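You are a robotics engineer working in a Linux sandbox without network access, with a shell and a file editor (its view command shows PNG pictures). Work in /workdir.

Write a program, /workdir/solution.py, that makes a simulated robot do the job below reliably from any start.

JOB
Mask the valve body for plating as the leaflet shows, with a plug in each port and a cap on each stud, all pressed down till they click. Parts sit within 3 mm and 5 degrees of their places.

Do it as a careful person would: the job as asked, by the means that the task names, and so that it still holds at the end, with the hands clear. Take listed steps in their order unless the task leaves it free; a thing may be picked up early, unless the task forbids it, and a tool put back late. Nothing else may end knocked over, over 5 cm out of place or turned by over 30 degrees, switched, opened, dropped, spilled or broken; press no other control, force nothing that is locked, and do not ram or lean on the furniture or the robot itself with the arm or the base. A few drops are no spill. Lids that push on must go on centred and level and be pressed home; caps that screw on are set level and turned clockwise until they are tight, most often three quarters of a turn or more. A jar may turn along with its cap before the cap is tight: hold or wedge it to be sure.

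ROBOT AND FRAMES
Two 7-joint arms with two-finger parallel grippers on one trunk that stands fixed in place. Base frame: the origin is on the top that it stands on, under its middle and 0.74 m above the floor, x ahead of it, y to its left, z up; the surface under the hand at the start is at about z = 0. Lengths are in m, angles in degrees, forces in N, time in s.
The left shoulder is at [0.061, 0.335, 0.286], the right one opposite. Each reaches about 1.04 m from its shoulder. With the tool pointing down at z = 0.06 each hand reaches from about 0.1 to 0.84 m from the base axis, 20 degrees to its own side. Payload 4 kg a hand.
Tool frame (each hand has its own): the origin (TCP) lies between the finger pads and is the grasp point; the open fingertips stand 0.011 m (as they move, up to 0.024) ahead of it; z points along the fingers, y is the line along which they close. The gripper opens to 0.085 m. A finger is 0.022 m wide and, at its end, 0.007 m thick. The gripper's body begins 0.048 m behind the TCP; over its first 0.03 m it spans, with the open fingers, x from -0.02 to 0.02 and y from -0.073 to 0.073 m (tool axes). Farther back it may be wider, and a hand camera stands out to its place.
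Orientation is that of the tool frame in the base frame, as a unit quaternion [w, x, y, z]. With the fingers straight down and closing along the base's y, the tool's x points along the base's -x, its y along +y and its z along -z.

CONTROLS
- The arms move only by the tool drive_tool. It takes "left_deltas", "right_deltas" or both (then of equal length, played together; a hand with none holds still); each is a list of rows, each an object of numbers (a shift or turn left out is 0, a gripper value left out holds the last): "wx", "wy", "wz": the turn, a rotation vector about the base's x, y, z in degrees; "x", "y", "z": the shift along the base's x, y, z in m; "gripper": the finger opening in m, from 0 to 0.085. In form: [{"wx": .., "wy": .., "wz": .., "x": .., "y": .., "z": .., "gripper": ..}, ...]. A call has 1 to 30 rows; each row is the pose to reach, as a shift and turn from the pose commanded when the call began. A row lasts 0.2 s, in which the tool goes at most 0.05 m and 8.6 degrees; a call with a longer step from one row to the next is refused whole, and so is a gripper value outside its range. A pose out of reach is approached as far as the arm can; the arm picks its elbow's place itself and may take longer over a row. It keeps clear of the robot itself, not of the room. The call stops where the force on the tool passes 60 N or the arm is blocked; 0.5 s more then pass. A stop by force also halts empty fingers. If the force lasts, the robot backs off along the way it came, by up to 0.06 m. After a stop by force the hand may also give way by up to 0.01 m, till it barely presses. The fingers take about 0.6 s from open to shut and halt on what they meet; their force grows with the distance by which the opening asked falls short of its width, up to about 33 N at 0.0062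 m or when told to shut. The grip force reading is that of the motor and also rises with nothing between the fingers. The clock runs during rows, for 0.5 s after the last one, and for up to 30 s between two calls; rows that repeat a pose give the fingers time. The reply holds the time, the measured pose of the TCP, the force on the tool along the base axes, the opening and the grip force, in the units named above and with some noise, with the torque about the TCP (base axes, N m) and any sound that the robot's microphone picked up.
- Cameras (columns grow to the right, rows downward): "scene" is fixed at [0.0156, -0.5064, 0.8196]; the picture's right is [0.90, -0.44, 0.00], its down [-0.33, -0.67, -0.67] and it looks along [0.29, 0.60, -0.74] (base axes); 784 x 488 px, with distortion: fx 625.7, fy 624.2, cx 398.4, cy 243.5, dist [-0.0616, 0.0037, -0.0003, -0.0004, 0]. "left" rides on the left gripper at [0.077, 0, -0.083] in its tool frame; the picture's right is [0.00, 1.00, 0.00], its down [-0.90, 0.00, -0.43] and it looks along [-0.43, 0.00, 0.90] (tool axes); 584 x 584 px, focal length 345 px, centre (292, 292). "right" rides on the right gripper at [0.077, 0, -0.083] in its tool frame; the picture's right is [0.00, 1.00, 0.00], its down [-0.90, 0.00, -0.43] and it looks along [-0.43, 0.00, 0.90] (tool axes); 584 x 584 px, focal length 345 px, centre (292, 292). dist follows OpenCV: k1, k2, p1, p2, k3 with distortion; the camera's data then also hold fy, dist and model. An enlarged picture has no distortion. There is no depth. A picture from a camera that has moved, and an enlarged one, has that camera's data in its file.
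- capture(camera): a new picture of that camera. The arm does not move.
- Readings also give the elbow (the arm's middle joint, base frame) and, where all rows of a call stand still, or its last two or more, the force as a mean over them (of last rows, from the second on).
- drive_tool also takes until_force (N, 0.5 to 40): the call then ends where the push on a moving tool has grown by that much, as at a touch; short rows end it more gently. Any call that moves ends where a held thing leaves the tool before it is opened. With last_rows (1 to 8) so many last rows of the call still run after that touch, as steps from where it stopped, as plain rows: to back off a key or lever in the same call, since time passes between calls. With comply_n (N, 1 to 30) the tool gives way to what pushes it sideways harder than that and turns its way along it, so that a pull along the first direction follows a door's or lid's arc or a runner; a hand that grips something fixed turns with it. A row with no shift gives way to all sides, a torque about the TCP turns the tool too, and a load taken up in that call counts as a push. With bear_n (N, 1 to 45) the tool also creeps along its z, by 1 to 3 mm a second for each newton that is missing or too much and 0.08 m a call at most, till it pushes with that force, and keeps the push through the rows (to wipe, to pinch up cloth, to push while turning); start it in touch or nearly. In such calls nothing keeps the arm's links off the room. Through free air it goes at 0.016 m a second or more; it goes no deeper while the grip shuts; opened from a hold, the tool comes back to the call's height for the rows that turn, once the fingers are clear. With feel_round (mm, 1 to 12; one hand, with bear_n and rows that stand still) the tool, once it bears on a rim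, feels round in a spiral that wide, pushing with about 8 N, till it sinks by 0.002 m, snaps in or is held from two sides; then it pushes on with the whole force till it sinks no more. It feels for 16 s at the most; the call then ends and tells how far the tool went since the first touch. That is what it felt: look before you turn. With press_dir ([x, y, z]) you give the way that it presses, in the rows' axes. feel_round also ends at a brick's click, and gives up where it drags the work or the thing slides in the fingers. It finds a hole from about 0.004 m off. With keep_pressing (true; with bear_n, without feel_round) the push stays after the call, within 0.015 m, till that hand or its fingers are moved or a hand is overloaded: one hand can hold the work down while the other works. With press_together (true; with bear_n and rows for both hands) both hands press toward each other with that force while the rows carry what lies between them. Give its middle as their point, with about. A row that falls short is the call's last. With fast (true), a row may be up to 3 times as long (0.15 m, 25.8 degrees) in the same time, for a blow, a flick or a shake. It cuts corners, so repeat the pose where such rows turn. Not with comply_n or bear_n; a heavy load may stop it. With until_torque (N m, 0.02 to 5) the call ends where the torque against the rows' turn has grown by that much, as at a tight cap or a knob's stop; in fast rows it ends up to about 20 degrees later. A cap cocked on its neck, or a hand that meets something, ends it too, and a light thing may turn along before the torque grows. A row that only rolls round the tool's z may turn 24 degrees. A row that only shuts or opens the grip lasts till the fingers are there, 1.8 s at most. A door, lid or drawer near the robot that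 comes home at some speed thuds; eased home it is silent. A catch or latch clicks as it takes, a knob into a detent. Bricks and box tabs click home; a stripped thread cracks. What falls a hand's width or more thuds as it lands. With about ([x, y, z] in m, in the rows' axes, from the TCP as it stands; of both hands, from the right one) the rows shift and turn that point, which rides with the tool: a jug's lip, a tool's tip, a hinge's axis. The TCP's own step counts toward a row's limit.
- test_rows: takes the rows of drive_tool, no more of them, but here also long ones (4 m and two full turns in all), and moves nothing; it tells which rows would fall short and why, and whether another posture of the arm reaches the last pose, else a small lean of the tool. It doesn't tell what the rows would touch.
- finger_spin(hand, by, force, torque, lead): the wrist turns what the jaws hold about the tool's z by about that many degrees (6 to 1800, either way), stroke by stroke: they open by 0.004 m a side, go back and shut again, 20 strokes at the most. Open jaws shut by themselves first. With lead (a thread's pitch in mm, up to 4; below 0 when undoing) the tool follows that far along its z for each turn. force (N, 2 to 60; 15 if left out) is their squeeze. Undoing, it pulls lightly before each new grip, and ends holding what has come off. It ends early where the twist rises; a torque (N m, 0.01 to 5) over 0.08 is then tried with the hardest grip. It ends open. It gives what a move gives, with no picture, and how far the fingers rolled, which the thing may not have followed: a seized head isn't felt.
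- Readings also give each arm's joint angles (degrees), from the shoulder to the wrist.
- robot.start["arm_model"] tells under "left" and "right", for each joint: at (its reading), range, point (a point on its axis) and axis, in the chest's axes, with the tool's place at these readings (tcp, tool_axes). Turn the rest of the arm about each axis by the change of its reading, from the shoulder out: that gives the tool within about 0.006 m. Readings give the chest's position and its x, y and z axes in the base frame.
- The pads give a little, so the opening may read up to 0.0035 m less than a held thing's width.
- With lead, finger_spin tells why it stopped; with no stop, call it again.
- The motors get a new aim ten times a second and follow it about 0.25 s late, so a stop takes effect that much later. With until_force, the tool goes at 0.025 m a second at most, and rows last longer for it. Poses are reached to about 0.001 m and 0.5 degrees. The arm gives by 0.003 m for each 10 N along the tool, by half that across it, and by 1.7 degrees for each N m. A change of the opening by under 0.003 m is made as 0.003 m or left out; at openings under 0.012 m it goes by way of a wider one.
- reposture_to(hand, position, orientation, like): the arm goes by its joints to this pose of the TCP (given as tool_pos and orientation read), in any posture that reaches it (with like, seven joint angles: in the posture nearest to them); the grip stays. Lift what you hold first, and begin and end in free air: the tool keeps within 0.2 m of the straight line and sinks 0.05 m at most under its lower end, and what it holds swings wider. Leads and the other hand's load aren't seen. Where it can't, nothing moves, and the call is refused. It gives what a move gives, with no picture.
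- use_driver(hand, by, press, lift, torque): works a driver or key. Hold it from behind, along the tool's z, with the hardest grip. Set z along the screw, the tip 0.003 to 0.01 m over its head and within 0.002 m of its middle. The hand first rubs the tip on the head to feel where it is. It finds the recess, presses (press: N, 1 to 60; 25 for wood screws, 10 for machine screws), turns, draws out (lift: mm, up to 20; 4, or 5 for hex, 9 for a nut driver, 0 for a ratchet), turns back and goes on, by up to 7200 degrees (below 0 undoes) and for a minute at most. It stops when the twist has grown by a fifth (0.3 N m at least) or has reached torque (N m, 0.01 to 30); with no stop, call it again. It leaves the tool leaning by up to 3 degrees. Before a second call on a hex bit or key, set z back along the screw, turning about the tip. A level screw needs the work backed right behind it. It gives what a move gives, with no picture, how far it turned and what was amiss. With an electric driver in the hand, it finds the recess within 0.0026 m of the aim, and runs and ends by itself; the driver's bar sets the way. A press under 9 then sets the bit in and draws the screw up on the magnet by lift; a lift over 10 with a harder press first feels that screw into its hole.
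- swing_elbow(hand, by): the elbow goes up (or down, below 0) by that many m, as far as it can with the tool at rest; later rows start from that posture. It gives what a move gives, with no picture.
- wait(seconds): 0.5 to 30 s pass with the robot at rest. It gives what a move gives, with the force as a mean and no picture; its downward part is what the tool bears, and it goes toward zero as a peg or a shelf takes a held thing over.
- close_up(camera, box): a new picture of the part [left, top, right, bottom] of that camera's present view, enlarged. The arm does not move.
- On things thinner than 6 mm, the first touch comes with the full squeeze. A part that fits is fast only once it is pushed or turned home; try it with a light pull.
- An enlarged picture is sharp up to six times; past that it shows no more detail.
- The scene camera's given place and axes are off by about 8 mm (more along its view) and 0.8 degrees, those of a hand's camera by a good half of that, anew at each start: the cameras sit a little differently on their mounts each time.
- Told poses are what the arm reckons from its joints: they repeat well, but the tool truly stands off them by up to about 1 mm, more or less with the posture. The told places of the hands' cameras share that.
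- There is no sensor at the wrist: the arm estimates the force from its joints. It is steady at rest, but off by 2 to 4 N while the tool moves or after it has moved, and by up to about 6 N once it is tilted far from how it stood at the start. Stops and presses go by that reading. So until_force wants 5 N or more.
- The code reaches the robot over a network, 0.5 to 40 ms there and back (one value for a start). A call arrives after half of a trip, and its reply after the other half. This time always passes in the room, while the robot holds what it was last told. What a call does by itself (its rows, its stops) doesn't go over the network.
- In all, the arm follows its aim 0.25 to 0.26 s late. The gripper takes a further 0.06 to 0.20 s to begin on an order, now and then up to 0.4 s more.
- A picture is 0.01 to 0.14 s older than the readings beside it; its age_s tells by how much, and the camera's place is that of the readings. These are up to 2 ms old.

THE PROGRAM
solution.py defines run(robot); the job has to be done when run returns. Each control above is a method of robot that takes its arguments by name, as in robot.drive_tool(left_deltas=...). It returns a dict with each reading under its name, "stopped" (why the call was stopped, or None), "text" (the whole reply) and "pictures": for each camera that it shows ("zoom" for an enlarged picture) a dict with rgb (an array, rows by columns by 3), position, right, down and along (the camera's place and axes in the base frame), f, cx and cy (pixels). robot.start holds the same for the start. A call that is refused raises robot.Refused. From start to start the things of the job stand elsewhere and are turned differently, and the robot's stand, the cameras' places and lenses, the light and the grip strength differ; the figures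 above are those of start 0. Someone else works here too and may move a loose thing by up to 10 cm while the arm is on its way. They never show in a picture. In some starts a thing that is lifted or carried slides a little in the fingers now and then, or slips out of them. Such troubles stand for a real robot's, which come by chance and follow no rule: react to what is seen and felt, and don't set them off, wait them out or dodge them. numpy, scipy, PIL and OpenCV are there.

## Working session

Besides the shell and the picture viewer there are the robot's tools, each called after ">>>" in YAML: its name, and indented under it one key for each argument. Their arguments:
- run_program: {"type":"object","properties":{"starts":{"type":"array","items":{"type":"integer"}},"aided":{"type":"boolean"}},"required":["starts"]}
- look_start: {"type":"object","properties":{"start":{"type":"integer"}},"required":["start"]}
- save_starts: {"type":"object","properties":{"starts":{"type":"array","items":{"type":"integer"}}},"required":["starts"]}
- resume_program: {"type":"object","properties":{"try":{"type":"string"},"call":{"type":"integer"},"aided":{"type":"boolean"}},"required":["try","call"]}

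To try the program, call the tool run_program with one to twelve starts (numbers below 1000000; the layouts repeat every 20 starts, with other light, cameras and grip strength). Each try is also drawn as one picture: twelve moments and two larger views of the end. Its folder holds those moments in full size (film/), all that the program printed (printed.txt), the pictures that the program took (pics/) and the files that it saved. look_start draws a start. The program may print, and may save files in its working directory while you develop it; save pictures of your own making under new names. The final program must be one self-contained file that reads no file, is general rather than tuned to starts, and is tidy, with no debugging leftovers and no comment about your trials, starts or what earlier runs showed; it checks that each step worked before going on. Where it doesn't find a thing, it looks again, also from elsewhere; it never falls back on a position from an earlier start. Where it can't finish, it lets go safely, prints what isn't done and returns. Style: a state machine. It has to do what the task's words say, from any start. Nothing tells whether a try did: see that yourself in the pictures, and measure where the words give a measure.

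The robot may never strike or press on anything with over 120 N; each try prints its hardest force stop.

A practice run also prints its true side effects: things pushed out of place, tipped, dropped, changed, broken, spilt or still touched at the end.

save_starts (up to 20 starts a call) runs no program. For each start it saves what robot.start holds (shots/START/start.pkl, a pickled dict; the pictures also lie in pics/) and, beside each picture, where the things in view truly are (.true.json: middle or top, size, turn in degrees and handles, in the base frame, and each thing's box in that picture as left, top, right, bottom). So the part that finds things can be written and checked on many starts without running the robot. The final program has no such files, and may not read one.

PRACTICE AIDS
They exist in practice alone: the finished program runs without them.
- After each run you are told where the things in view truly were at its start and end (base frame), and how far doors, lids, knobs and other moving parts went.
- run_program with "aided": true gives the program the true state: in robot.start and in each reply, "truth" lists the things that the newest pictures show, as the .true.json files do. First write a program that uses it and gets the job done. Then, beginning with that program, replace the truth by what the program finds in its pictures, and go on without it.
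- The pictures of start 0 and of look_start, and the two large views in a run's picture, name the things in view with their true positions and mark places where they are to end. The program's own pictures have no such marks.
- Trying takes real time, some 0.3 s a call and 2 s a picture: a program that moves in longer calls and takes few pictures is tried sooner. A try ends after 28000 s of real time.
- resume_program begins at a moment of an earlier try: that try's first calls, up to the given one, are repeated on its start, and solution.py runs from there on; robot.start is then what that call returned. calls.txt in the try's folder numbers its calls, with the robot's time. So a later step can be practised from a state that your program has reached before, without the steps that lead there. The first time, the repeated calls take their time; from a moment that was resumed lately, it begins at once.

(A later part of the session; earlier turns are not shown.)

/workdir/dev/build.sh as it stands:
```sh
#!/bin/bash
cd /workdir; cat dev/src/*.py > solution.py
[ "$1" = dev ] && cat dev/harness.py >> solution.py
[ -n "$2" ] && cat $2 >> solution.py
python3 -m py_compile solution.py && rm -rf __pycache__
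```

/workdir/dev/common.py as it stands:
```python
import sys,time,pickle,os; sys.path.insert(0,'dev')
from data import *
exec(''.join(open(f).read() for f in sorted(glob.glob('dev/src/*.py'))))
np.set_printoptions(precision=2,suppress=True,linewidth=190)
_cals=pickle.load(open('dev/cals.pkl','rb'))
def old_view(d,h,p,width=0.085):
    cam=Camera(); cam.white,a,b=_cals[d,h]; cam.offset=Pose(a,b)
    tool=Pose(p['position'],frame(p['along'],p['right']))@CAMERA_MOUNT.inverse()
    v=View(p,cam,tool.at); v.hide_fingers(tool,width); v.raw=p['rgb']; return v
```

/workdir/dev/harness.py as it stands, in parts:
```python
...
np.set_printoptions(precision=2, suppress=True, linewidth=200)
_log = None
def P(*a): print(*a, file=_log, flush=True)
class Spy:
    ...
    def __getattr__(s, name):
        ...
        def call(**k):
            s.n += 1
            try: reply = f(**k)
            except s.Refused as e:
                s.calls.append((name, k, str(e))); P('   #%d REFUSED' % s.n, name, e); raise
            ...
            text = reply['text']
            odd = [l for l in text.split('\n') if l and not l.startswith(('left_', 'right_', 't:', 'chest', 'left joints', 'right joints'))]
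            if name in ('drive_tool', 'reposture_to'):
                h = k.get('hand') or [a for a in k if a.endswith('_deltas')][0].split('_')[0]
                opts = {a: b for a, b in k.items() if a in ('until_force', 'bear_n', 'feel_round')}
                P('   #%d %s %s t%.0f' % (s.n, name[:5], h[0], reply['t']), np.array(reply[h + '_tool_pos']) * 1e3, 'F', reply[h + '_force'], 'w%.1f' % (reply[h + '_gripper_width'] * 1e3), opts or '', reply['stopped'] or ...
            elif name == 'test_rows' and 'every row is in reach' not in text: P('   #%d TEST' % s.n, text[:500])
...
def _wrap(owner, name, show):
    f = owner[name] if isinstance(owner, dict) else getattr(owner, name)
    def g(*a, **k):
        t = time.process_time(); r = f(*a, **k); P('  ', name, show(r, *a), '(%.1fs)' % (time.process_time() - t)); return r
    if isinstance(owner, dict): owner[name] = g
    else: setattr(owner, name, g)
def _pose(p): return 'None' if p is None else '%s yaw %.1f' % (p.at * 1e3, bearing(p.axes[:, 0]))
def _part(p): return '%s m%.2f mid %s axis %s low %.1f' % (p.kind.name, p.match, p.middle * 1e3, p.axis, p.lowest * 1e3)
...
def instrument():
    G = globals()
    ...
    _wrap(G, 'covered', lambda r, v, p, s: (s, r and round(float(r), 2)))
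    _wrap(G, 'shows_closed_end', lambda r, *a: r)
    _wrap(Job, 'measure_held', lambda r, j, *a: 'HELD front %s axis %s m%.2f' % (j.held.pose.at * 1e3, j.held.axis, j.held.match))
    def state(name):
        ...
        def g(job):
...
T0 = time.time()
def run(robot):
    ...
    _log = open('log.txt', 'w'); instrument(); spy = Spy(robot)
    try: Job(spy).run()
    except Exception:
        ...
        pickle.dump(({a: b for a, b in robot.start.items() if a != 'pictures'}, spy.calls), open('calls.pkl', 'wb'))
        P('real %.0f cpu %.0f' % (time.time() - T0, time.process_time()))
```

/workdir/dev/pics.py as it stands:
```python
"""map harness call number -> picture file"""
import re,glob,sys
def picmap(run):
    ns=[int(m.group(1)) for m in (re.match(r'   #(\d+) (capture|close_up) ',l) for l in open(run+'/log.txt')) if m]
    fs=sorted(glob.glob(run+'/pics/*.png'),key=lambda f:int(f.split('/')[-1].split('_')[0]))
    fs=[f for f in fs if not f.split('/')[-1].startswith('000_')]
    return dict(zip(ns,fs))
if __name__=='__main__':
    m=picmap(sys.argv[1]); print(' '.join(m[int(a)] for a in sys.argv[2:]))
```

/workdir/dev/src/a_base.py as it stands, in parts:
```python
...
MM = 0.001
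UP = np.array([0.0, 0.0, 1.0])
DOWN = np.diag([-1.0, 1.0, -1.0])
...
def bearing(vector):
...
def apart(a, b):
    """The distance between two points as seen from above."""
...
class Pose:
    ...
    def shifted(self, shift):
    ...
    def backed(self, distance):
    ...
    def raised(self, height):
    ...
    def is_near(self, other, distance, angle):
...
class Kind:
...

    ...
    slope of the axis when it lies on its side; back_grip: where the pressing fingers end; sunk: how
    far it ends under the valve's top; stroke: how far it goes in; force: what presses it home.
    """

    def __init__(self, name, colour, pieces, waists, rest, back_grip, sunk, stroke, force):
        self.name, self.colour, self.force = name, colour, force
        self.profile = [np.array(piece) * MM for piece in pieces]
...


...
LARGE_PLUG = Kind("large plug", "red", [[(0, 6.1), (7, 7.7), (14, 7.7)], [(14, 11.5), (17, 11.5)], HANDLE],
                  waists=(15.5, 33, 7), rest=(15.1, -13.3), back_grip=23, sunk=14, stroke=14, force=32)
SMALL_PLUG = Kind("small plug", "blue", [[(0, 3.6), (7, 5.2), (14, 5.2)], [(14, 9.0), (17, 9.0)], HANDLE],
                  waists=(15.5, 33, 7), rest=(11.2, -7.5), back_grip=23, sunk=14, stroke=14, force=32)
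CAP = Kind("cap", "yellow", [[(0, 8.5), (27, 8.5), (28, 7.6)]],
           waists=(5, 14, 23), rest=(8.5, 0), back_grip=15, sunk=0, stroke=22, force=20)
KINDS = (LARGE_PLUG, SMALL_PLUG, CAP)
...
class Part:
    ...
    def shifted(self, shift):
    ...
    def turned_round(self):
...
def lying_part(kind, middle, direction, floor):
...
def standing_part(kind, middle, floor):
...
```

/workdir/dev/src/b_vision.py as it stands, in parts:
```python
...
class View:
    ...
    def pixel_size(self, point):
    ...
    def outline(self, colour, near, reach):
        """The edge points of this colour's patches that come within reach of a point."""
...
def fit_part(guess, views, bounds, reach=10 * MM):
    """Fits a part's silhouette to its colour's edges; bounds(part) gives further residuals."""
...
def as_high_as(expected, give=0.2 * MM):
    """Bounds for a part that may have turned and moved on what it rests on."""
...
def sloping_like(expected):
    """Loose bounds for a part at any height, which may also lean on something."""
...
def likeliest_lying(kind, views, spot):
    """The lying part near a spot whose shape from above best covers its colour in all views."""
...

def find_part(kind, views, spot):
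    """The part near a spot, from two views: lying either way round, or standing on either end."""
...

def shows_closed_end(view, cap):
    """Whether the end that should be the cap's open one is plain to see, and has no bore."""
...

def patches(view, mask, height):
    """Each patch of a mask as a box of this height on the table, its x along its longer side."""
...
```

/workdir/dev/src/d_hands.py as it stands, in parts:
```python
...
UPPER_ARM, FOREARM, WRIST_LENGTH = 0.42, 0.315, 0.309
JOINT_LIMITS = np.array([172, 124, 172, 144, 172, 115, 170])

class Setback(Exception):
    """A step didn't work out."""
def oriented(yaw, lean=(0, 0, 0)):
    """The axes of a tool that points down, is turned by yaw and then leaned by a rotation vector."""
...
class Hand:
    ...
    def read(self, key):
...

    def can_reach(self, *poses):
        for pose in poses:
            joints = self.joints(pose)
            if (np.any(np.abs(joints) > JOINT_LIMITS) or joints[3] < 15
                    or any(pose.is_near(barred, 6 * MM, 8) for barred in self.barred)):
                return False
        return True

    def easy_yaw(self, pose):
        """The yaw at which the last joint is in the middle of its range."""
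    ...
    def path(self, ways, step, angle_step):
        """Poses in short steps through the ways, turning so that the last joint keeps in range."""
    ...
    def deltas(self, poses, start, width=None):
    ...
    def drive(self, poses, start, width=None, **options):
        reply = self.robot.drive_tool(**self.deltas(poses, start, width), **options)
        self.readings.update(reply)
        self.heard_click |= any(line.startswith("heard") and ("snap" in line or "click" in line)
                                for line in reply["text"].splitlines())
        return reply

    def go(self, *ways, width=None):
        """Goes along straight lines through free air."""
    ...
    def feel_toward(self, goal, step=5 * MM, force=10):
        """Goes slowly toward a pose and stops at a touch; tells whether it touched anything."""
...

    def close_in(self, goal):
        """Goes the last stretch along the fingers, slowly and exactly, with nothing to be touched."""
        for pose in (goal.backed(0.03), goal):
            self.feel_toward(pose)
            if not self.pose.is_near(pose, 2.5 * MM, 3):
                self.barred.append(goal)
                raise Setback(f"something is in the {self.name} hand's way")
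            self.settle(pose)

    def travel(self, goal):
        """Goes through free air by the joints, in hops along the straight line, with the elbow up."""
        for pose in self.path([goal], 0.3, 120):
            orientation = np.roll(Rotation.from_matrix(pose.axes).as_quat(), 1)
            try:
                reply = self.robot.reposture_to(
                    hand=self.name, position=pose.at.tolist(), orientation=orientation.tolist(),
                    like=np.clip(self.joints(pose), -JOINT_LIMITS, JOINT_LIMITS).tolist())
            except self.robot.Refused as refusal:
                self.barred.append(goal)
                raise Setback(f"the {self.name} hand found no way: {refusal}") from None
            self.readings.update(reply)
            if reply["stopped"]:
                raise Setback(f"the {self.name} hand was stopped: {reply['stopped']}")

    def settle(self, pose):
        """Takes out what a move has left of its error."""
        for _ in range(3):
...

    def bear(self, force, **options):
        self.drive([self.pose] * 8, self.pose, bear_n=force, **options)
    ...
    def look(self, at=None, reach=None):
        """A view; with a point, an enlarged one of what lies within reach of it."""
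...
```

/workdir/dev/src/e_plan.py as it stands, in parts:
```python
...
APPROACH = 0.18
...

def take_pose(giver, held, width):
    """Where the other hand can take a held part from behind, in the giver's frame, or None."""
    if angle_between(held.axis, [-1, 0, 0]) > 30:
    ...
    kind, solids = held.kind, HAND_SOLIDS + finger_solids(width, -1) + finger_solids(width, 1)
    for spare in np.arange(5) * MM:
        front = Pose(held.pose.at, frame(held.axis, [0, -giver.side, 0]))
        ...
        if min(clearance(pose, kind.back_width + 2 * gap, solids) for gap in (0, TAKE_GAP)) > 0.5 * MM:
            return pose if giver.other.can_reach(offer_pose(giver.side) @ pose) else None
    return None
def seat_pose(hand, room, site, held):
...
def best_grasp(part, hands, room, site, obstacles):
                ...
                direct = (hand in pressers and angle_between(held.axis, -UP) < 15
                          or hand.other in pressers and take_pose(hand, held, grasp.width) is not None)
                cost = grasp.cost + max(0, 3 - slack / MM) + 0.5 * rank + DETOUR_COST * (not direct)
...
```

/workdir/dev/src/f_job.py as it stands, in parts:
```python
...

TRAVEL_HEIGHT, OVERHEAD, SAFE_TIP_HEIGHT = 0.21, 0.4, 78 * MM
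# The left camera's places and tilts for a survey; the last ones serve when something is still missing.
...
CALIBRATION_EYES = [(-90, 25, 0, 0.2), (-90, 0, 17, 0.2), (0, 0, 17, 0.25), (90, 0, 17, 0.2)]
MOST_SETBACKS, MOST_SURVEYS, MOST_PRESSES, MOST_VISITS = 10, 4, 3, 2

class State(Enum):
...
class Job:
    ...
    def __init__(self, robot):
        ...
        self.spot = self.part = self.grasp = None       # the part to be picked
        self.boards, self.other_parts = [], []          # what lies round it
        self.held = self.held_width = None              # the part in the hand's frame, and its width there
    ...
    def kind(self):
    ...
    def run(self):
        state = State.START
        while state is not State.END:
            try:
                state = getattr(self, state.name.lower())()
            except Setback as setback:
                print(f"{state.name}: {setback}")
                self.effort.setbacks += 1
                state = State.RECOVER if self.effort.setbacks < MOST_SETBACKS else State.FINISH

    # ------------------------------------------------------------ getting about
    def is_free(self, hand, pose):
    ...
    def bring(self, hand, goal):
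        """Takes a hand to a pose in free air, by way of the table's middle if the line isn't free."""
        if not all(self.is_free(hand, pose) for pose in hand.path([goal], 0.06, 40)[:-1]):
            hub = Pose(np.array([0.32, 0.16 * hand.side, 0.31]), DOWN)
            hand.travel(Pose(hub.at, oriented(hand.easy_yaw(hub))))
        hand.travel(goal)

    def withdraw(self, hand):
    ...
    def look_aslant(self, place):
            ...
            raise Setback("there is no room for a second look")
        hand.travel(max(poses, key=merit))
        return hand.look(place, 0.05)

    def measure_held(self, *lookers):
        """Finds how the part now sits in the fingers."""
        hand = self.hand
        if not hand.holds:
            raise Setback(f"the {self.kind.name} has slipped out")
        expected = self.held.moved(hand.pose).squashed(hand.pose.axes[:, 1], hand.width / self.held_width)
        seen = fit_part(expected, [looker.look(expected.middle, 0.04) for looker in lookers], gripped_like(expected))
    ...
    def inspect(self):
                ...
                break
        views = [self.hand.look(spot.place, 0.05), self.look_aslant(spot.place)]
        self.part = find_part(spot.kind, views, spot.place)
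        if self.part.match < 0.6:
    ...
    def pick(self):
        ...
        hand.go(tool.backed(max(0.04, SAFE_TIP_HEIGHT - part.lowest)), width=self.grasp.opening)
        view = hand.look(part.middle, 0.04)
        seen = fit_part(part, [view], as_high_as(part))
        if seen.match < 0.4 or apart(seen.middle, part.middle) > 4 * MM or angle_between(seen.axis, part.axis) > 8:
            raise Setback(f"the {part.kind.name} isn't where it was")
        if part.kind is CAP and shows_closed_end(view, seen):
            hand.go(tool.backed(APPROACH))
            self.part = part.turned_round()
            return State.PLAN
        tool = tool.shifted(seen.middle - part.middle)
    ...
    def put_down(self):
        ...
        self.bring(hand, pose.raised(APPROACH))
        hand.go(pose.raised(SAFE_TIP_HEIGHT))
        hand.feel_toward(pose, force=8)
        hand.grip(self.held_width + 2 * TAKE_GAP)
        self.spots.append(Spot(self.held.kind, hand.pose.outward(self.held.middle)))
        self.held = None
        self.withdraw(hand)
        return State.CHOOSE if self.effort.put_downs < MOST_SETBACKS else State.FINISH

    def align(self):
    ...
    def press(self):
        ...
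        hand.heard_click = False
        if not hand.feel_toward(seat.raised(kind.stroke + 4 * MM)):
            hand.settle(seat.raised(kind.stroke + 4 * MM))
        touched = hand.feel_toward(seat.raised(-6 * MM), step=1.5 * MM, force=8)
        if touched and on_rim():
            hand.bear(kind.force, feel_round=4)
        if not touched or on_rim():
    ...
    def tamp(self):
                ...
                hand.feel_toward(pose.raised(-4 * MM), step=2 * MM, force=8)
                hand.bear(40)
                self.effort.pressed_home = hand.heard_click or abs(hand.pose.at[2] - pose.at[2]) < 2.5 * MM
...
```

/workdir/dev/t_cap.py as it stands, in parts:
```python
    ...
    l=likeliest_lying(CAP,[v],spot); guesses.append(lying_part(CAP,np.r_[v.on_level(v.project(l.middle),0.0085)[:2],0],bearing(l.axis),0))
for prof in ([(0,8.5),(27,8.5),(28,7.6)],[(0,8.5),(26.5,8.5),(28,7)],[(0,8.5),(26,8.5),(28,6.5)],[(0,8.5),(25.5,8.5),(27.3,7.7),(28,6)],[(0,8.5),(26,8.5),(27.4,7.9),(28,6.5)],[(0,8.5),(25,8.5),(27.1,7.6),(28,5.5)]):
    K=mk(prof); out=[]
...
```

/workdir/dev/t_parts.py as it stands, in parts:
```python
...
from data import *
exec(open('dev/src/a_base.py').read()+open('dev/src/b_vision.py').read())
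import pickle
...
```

View /workdir/runs/010_start0/film.png

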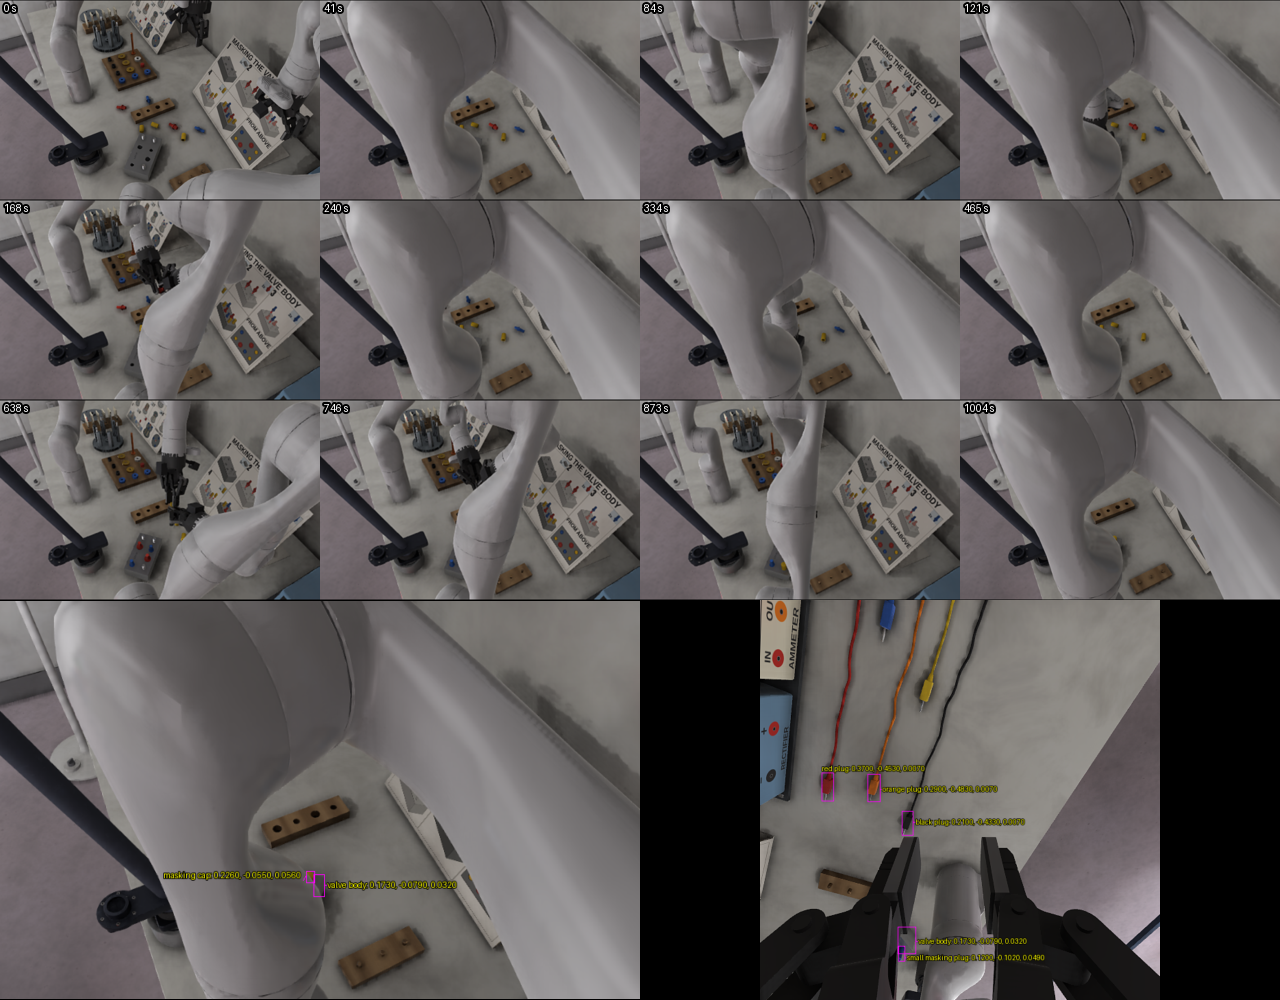

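```bash
cd /workdir && python3 - <<'E'
import re
def sub(f,a,b,n=1):
    p='dev/src/'+f; s=open(p).read(); assert s.count(a)>=1,(f,a); 
    if n==1: assert s.count(a)==1,(f,a,s.count(a))
    open(p,'w').write(s.replace(a,b))
# kinds
sub('a_base.py','''far it ends under the valve's top; stroke: how far it goes in; force: what presses it home.''','''far it ends under the valve's top; stroke: how far it goes in.''')
sub('a_base.py','back_grip, sunk, stroke, force):\n        self.name, self.colour, self.force = name, colour, force','back_grip, sunk, stroke):\n        self.name, self.colour = name, colour')
sub('a_base.py',', stroke=14, force=32)',', stroke=14)',2)
sub('a_base.py','''[[(0, 8.5), (27, 8.5), (28, 7.6)]],
           waists=(5, 14, 23), rest=(8.5, 0), back_grip=15, sunk=0, stroke=22, force=20)''','''[[(0, 8.5), (26, 8.5), (27.4, 7.9), (28, 6.5)]],
           waists=(2, 14, 24), rest=(8.5, 0), back_grip=15, sunk=0, stroke=22)''')
# cap direction
s=open('dev/src/b_vision.py').read()
a=s.index('def find_part('); b=s.index('def patches(')
s=s[:a]+'''def faces_right_way(part, views):
    """Whether a part fits each view more snugly than its reverse; only a fillet tells a cap's ends apart."""
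    def snugness(guess, view):
        fit = fit_part(guess, [view], sloping_like(guess))
        gaps = view.gaps(view.outline(part.kind.colour, fit.middle, part.kind.length), fit.pieces)
        return np.sum(1 / (1 + (gaps * view.pixel_size(fit.middle) / (0.2 * MM)) ** 2)) / max(len(gaps), 1)

    return sum(snugness(part, view) - snugness(part.turned_round(), view) for view in views) >= 0


def find_part(kind, views, spot):
    """The part near a spot, from two views: lying either way round, or standing on either end."""
    lying = likeliest_lying(kind, views, spot)
    standing = standing_part(kind, lying.middle, lying.lowest)
    guesses = [lying, lying_part(kind, lying.middle, bearing(-lying.axis), lying.lowest),
               standing, standing.turned_round()]
    part = max((fit_part(guess, views, sloping_like(guess)) for guess in guesses), key=lambda fit: fit.match)
    if kind is CAP and not faces_right_way(part, views):
        part = part.turned_round()
    return part.shifted(-part.lowest * UP) if part.lowest < 4 * MM else part


'''+s[b:]
open('dev/src/b_vision.py','w').write(s)
# hands
sub('d_hands.py','''    def can_reach(self, *poses):
        for pose in poses:
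            joints = self.joints(pose)
            if (np.any(np.abs(joints) > JOINT_LIMITS) or joints[3] < 15
                    or any(pose.is_near(barred, 6 * MM, 8) for barred in self.barred)):
                return False
        return True
''','''    def is_in_range(self, pose):
        joints = self.joints(pose)
        return np.all(np.abs(joints) < JOINT_LIMITS) and joints[3] > LEAST_BEND

    def can_reach(self, *poses):
        return all(self.is_in_range(pose) and not any(pose.is_near(barred, 6 * MM, 8) for barred in self.barred)
                   for pose in poses)
''')
sub('d_hands.py','JOINT_LIMITS = np.array([172, 124, 172, 144, 172, 115, 170])','JOINT_LIMITS, LEAST_BEND = np.array([172, 124, 172, 144, 172, 115, 170]), 15')
s=open('dev/src/d_hands.py').read()
a=s.index('    def close_in('); b=s.index('    def bear(')
s=s[:a]+'''    def close_in(self, goal):
        """Goes the last stretch along the fingers, slowly and exactly, with nothing to be touched."""
        for pose in (goal.backed(0.03), goal):
            self.feel_toward(pose)
            if not self.pose.is_near(pose, 2.5 * MM, 3):
                self.barred.append(goal)
                raise Setback(f"something is in the {self.name} hand's way")
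            if not self.pose.is_near(pose, 0.8 * MM, 1):
                self.drive([pose] * 2, self.pose)

    def travel(self, goal):
        """Goes by the joints, in hops along the straight line with the elbow up; tells whether it got there."""
        for pose in self.path([goal], 0.3, 120):
            orientation = np.roll(Rotation.from_matrix(pose.axes).as_quat(), 1)
            try:
                reply = self.robot.reposture_to(
                    hand=self.name, position=pose.at.tolist(), orientation=orientation.tolist(),
                    like=np.clip(self.joints(pose), -JOINT_LIMITS, JOINT_LIMITS).tolist())
            except self.robot.Refused:
                return False
            self.readings.update(reply)
            if reply["stopped"]:
                raise Setback(f"the {self.name} hand was stopped: {reply['stopped']}")
        return True

'''+s[b:]
open('dev/src/d_hands.py','w').write(s)
# plan
sub('e_plan.py','''def take_pose(giver, held, width):
    """Where the other hand can take a held part from behind, in the giver's frame, or None."""''','''def take_pose(giver, held, width, most_spare=6):
    """Where the other hand can take a held part from behind, in the giver's frame, or None.

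    Its fingers may end up to most_spare mm short of their usual place, to keep off the giver's.
    """''')
sub('e_plan.py','np.arange(5) * MM:','np.arange(most_spare + 1) * MM:')
sub('e_plan.py','giver.other.can_reach(offer_pose','giver.other.is_in_range(offer_pose')
sub('e_plan.py','take_pose(hand, held, grasp.width) is not None)','take_pose(hand, held, grasp.width, 3) is not None)')
# job
sub('f_job.py','MOST_SETBACKS, MOST_SURVEYS, MOST_PRESSES, MOST_VISITS = 10, 4, 3, 2','PRESS_FORCE, TAMP_FORCE = 32, 40\nMOST_STEPS, MOST_SETBACKS, MOST_SURVEYS, MOST_PRESSES, MOST_VISITS = 250, 10, 4, 3, 2')
sub('f_job.py','''        state = State.START
        while state is not State.END:
            try:
                state = getattr(self, state.name.lower())()
            except Setback as setback:
                print(f"{state.name}: {setback}")
                self.effort.setbacks += 1
                state = State.RECOVER if self.effort.setbacks < MOST_SETBACKS else State.FINISH
''','''        state, steps = State.START, 0
        while state is not State.END:
            steps += 1
            if steps > MOST_STEPS or self.effort.setbacks >= MOST_SETBACKS:
                state = State.FINISH
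            try:
                state = getattr(self, state.name.lower())()
            except Setback as setback:
                print(f"{state.name}: {setback}")
                self.effort.setbacks += 1
                state = State.RECOVER
''')
sub('f_job.py','''        """Takes a hand to a pose in free air, by way of the table's middle if the line isn't free."""
        if not all(self.is_free(hand, pose) for pose in hand.path([goal], 0.06, 40)[:-1]):
            hub = Pose(np.array([0.32, 0.16 * hand.side, 0.31]), DOWN)
            hand.travel(Pose(hub.at, oriented(hand.easy_yaw(hub))))
        hand.travel(goal)
''','''        """Takes a hand to a pose in free air, by way of the table's middle if the straight way won't do."""
        if all(self.is_free(hand, pose) for pose in hand.path([goal], 0.06, 40)[:-1]) and hand.travel(goal):
            return
        hub = Pose(np.array([0.32, 0.16 * hand.side, 0.31]), DOWN)
        if not (hand.travel(Pose(hub.at, oriented(hand.easy_yaw(hub)))) and hand.travel(goal)):
            hand.barred.append(goal)
            raise Setback(f"the {hand.name} hand found no way")
''')
sub('f_job.py','        hand.travel(max(poses, key=merit))','        self.bring(hand, max(poses, key=merit))')
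sub('f_job.py','''        views = [self.hand.look(spot.place, 0.05), self.look_aslant(spot.place)]
        self.part = find_part(spot.kind, views, spot.place)''','''        self.views = [self.hand.look(spot.place, 0.05), self.look_aslant(spot.place)]
        self.part = find_part(spot.kind, self.views, spot.place)''')
sub('f_job.py','''        self.boards, self.other_parts = [], []          # what lies round it''','''        self.views = []                                 # the near views of it
        self.boards, self.other_parts = [], []          # what lies round it''')
sub('f_job.py','''        view = hand.look(part.middle, 0.04)
        seen = fit_part(part, [view], as_high_as(part))''','''        self.views.append(hand.look(part.middle, 0.04))
        seen = fit_part(part, self.views[-1:], as_high_as(part))''')
sub('f_job.py','if part.kind is CAP and shows_closed_end(view, seen):','if part.kind is CAP and not faces_right_way(part, self.views):')
sub('f_job.py','''        hand.go(tool.backed(APPROACH))
        if seat_pose(''','''        hand.go(tool.backed(APPROACH))
        self.check_hold()
        if seat_pose(''')
sub('f_job.py','''        hand = self.hand
        if not hand.holds:
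            raise Setback(f"the {self.kind.name} has slipped out")
        expected =''','''        hand = self.hand
        self.check_hold()
        expected =''')
sub('f_job.py','''    def measure_held(self, *lookers):''','''    def check_hold(self):
        if not self.hand.holds:
            raise Setback(f"the {self.kind.name} has slipped out")

    def measure_held(self, *lookers):''')
sub('f_job.py','''        hand.go(pose.raised(SAFE_TIP_HEIGHT))
''','''        hand.go(pose.raised(SAFE_TIP_HEIGHT))
        self.check_hold()
''')
sub('f_job.py','''        if not hand.feel_toward(seat.raised(kind.stroke + 4 * MM)):
            hand.settle(seat.raised(kind.stroke + 4 * MM))
''','''        hand.feel_toward(seat.raised(kind.stroke + 6 * MM))
''')
sub('f_job.py','hand.bear(kind.force','hand.bear(PRESS_FORCE',2)
sub('f_job.py','hand.bear(40)','hand.bear(TAMP_FORCE)')
sub('f_job.py','''                self.withdraw(hand)
                self.park(hand)
            except Setback as setback:''','''                self.withdraw(hand)
                hand.go(hand.pose.raised(max(0, CLEAR_HEIGHT - hand.pose.at[2])))
            except Setback as setback:''')
sub('f_job.py','TRAVEL_HEIGHT, OVERHEAD, SAFE_TIP_HEIGHT = 0.21, 0.4, 78 * MM','TRAVEL_HEIGHT, CLEAR_HEIGHT, OVERHEAD, SAFE_TIP_HEIGHT = 0.21, 0.28, 0.4, 78 * MM')

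p='dev/harness.py'; s=open(p).read()
s=s.replace("    _wrap(G, 'shows_closed_end', lambda r, *a: r)\n","    _wrap(G, 'faces_right_way', lambda r, *a: r)\n")
s=s.replace("""            s.n += 1
""","""            s.n += 1
            if s.n > 1500 or time.time() - T0 > 4200: raise RuntimeError('harness cap')
""")
s=s.replace("""            odd = [l for l in text.split('\\n') if l and not l.startswith(('left_', 'right_', 't:', 'chest', 'left joints', 'right joints'))]""","""            odd = [l[:110] for l in text.split('\\n') if l and not l.startswith(('left_', 'right_', 't:', 'chest', 'left joints', 'right joints', 'stopped in'))]""")
s=s.replace("reply['stopped'] or '',","(reply['stopped'] or '')[:75],")
s=s.replace("""    try: Job(spy).run()""","""    job = Job(spy)
    try: job.run()""")
s=s.replace("""        P('real %.0f cpu""","""        pickle.dump({h.name: (h.camera.white, h.camera.offset.at, h.camera.offset.axes) for h in job.hands}, open('cams.pkl', 'wb'))
        if job.room.valve is not None: P('VALVE', _pose(job.room.valve), 'filled', job.room.filled)
        P('real %.0f cpu""")
s=s.replace("""    def g(*a, **k):
        t = time.process_time(); r = f(*a, **k); P('  ', name, show(r, *a), '(%.1fs)' % (time.process_time() - t)); return r""","""    def g(*a, **k):
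        global _depth
        t = time.process_time(); quiet = name == 'faces_right_way'; _depth += quiet; r = f(*a, **k); _depth -= quiet
        if not _depth: P('  ', name, show(r, *a), '(%.1fs)' % (time.process_time() - t))
        return r""")
s=s.replace("_log = None\n","_log = None; _depth = 0\n")
open(p,'w').write(s)
E
grep -n "settle\|kind.force\|shows_closed" dev/src/*.py; dev/build.sh dev; cat dev/t_plan.py
```

```text
exec(open('dev/common.py').read())
L,R=[Hand(None,n,{}) for n in SIDES]; L.other,R.other=R,L
for h in (L,R):
    o=offer_pose(h.side); print(h.name,'offer',o.axes.T,h.joints(o),h.joints(o.backed(.06)))
for d in survey_runs():
    room=Room(); vs=[old_view(d,h,p) for h,z,p in pics(d) if not z]
    room.leaflet=find_leaflet(vs)
    for v in vs: room.hide_backdrop(v)
    found=[room.spot_valve(v) for v in vs]
    T=[t for t in truth(d) if 'masking' in t['name']]; lf=[t for t in T if 'leaflet' in t['name']][0]
    print('==',d,found,room.valve.at,'leaflet y',room.leaflet.pose.outward(room.leaflet.half*[-1,-1,-1])[1].round(3),room.leaflet.pose.outward(room.leaflet.half*[-1,1,-1])[1].round(3),'true',round(lf['centre'][1]-.21,3),round(lf['centre'][1]+.21,3))
    print('   press',[''.join(h.name[0] for h in (L,R) if seat_pose(h,room,s,grip_from_behind(SITES[s][0])) is not None) for s in range(7)])
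    spots=[]
    for v,kind in product(vs,KINDS):
        for p in room.spots(v,kind):
            if all(k is not kind or apart(q,p)>0.022 for k,q in spots): spots.append((kind,p))
    for kind,p in spots:
        true=min(apart(np.array(t['centre']),p) for t in T)<0.015
        v=min(vs,key=lambda v:apart(v.eye.at,p)+(0 if v.shows(p+0.03*circle(8)).all() else 1))
        if not true: print('   FALSE',kind.name,p); continue
        floor=0.014 if [t for t in T if apart(np.array(t['centre']),p)<0.015][0]['centre'][2]>0.02 else 0
        part=max((fit_part(g,[v],as_high_as(g)) for g in [lying_part(kind,p,a,floor) for a in range(0,360,45)]),key=lambda f:f.match)
        t=time.time(); g=best_grasp(part,[L,R] if p[1]>0 else [R,L],room,[k for k,_ in SITES].index(kind),room.boards(v,part)+room.other_parts(v,part))
        if g is None: print('   NONE',kind.name,part.middle,part.axis,'%.2f'%part.match); continue
        h=part.moved(g.tool.inverse())
        if g.cost>1 or d.endswith('t0'): print('  ',kind.name,part.middle,'m%.2f'%part.match,g.hand.name,'cost %.1f w%.0f open%.0f lean %.0f'%(g.cost,g.width*1e3,g.opening*1e3,angle_between(g.tool.axes[:,2],-UP)),h.middle*1e3,h.axis,'%.1fs'%(time.time()-t))
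```

```bash
cd /workdir && python3 - <<'E'
def sub(f,a,b,n=1):
    p='dev/src/'+f; s=open(p).read(); assert s.count(a)==n,(f,a,s.count(a))
    open(p,'w').write(s.replace(a,b))
sub('d_hands.py','''        reply = self.robot.drive_tool(**self.deltas(poses, start, width), **options)
''','''        try:
            reply = self.robot.drive_tool(**self.deltas(poses, start, width), **options)
        except self.robot.Refused as refusal:
            raise Setback(f"the {self.name} hand's move was refused: {refusal}") from None
''')
E
cat > dev/t_cap2.py <<'E'
src=open('dev/t_cap.py').read(); exec(src[:src.index('for prof in')])
print([ (faces_right_way(g,[v]),faces_right_way(g.turned_round(),[v])) for v,g in zip(views,guesses)][:8])
E
python3 dev/t_cap2.py; dev/build.sh dev
```

```text
[(np.False_, np.True_), (np.False_, np.True_), (np.False_, np.True_), (np.True_, np.False_), (np.True_, np.False_), (np.True_, np.False_), (np.False_, np.True_), (np.False_, np.True_)]
```

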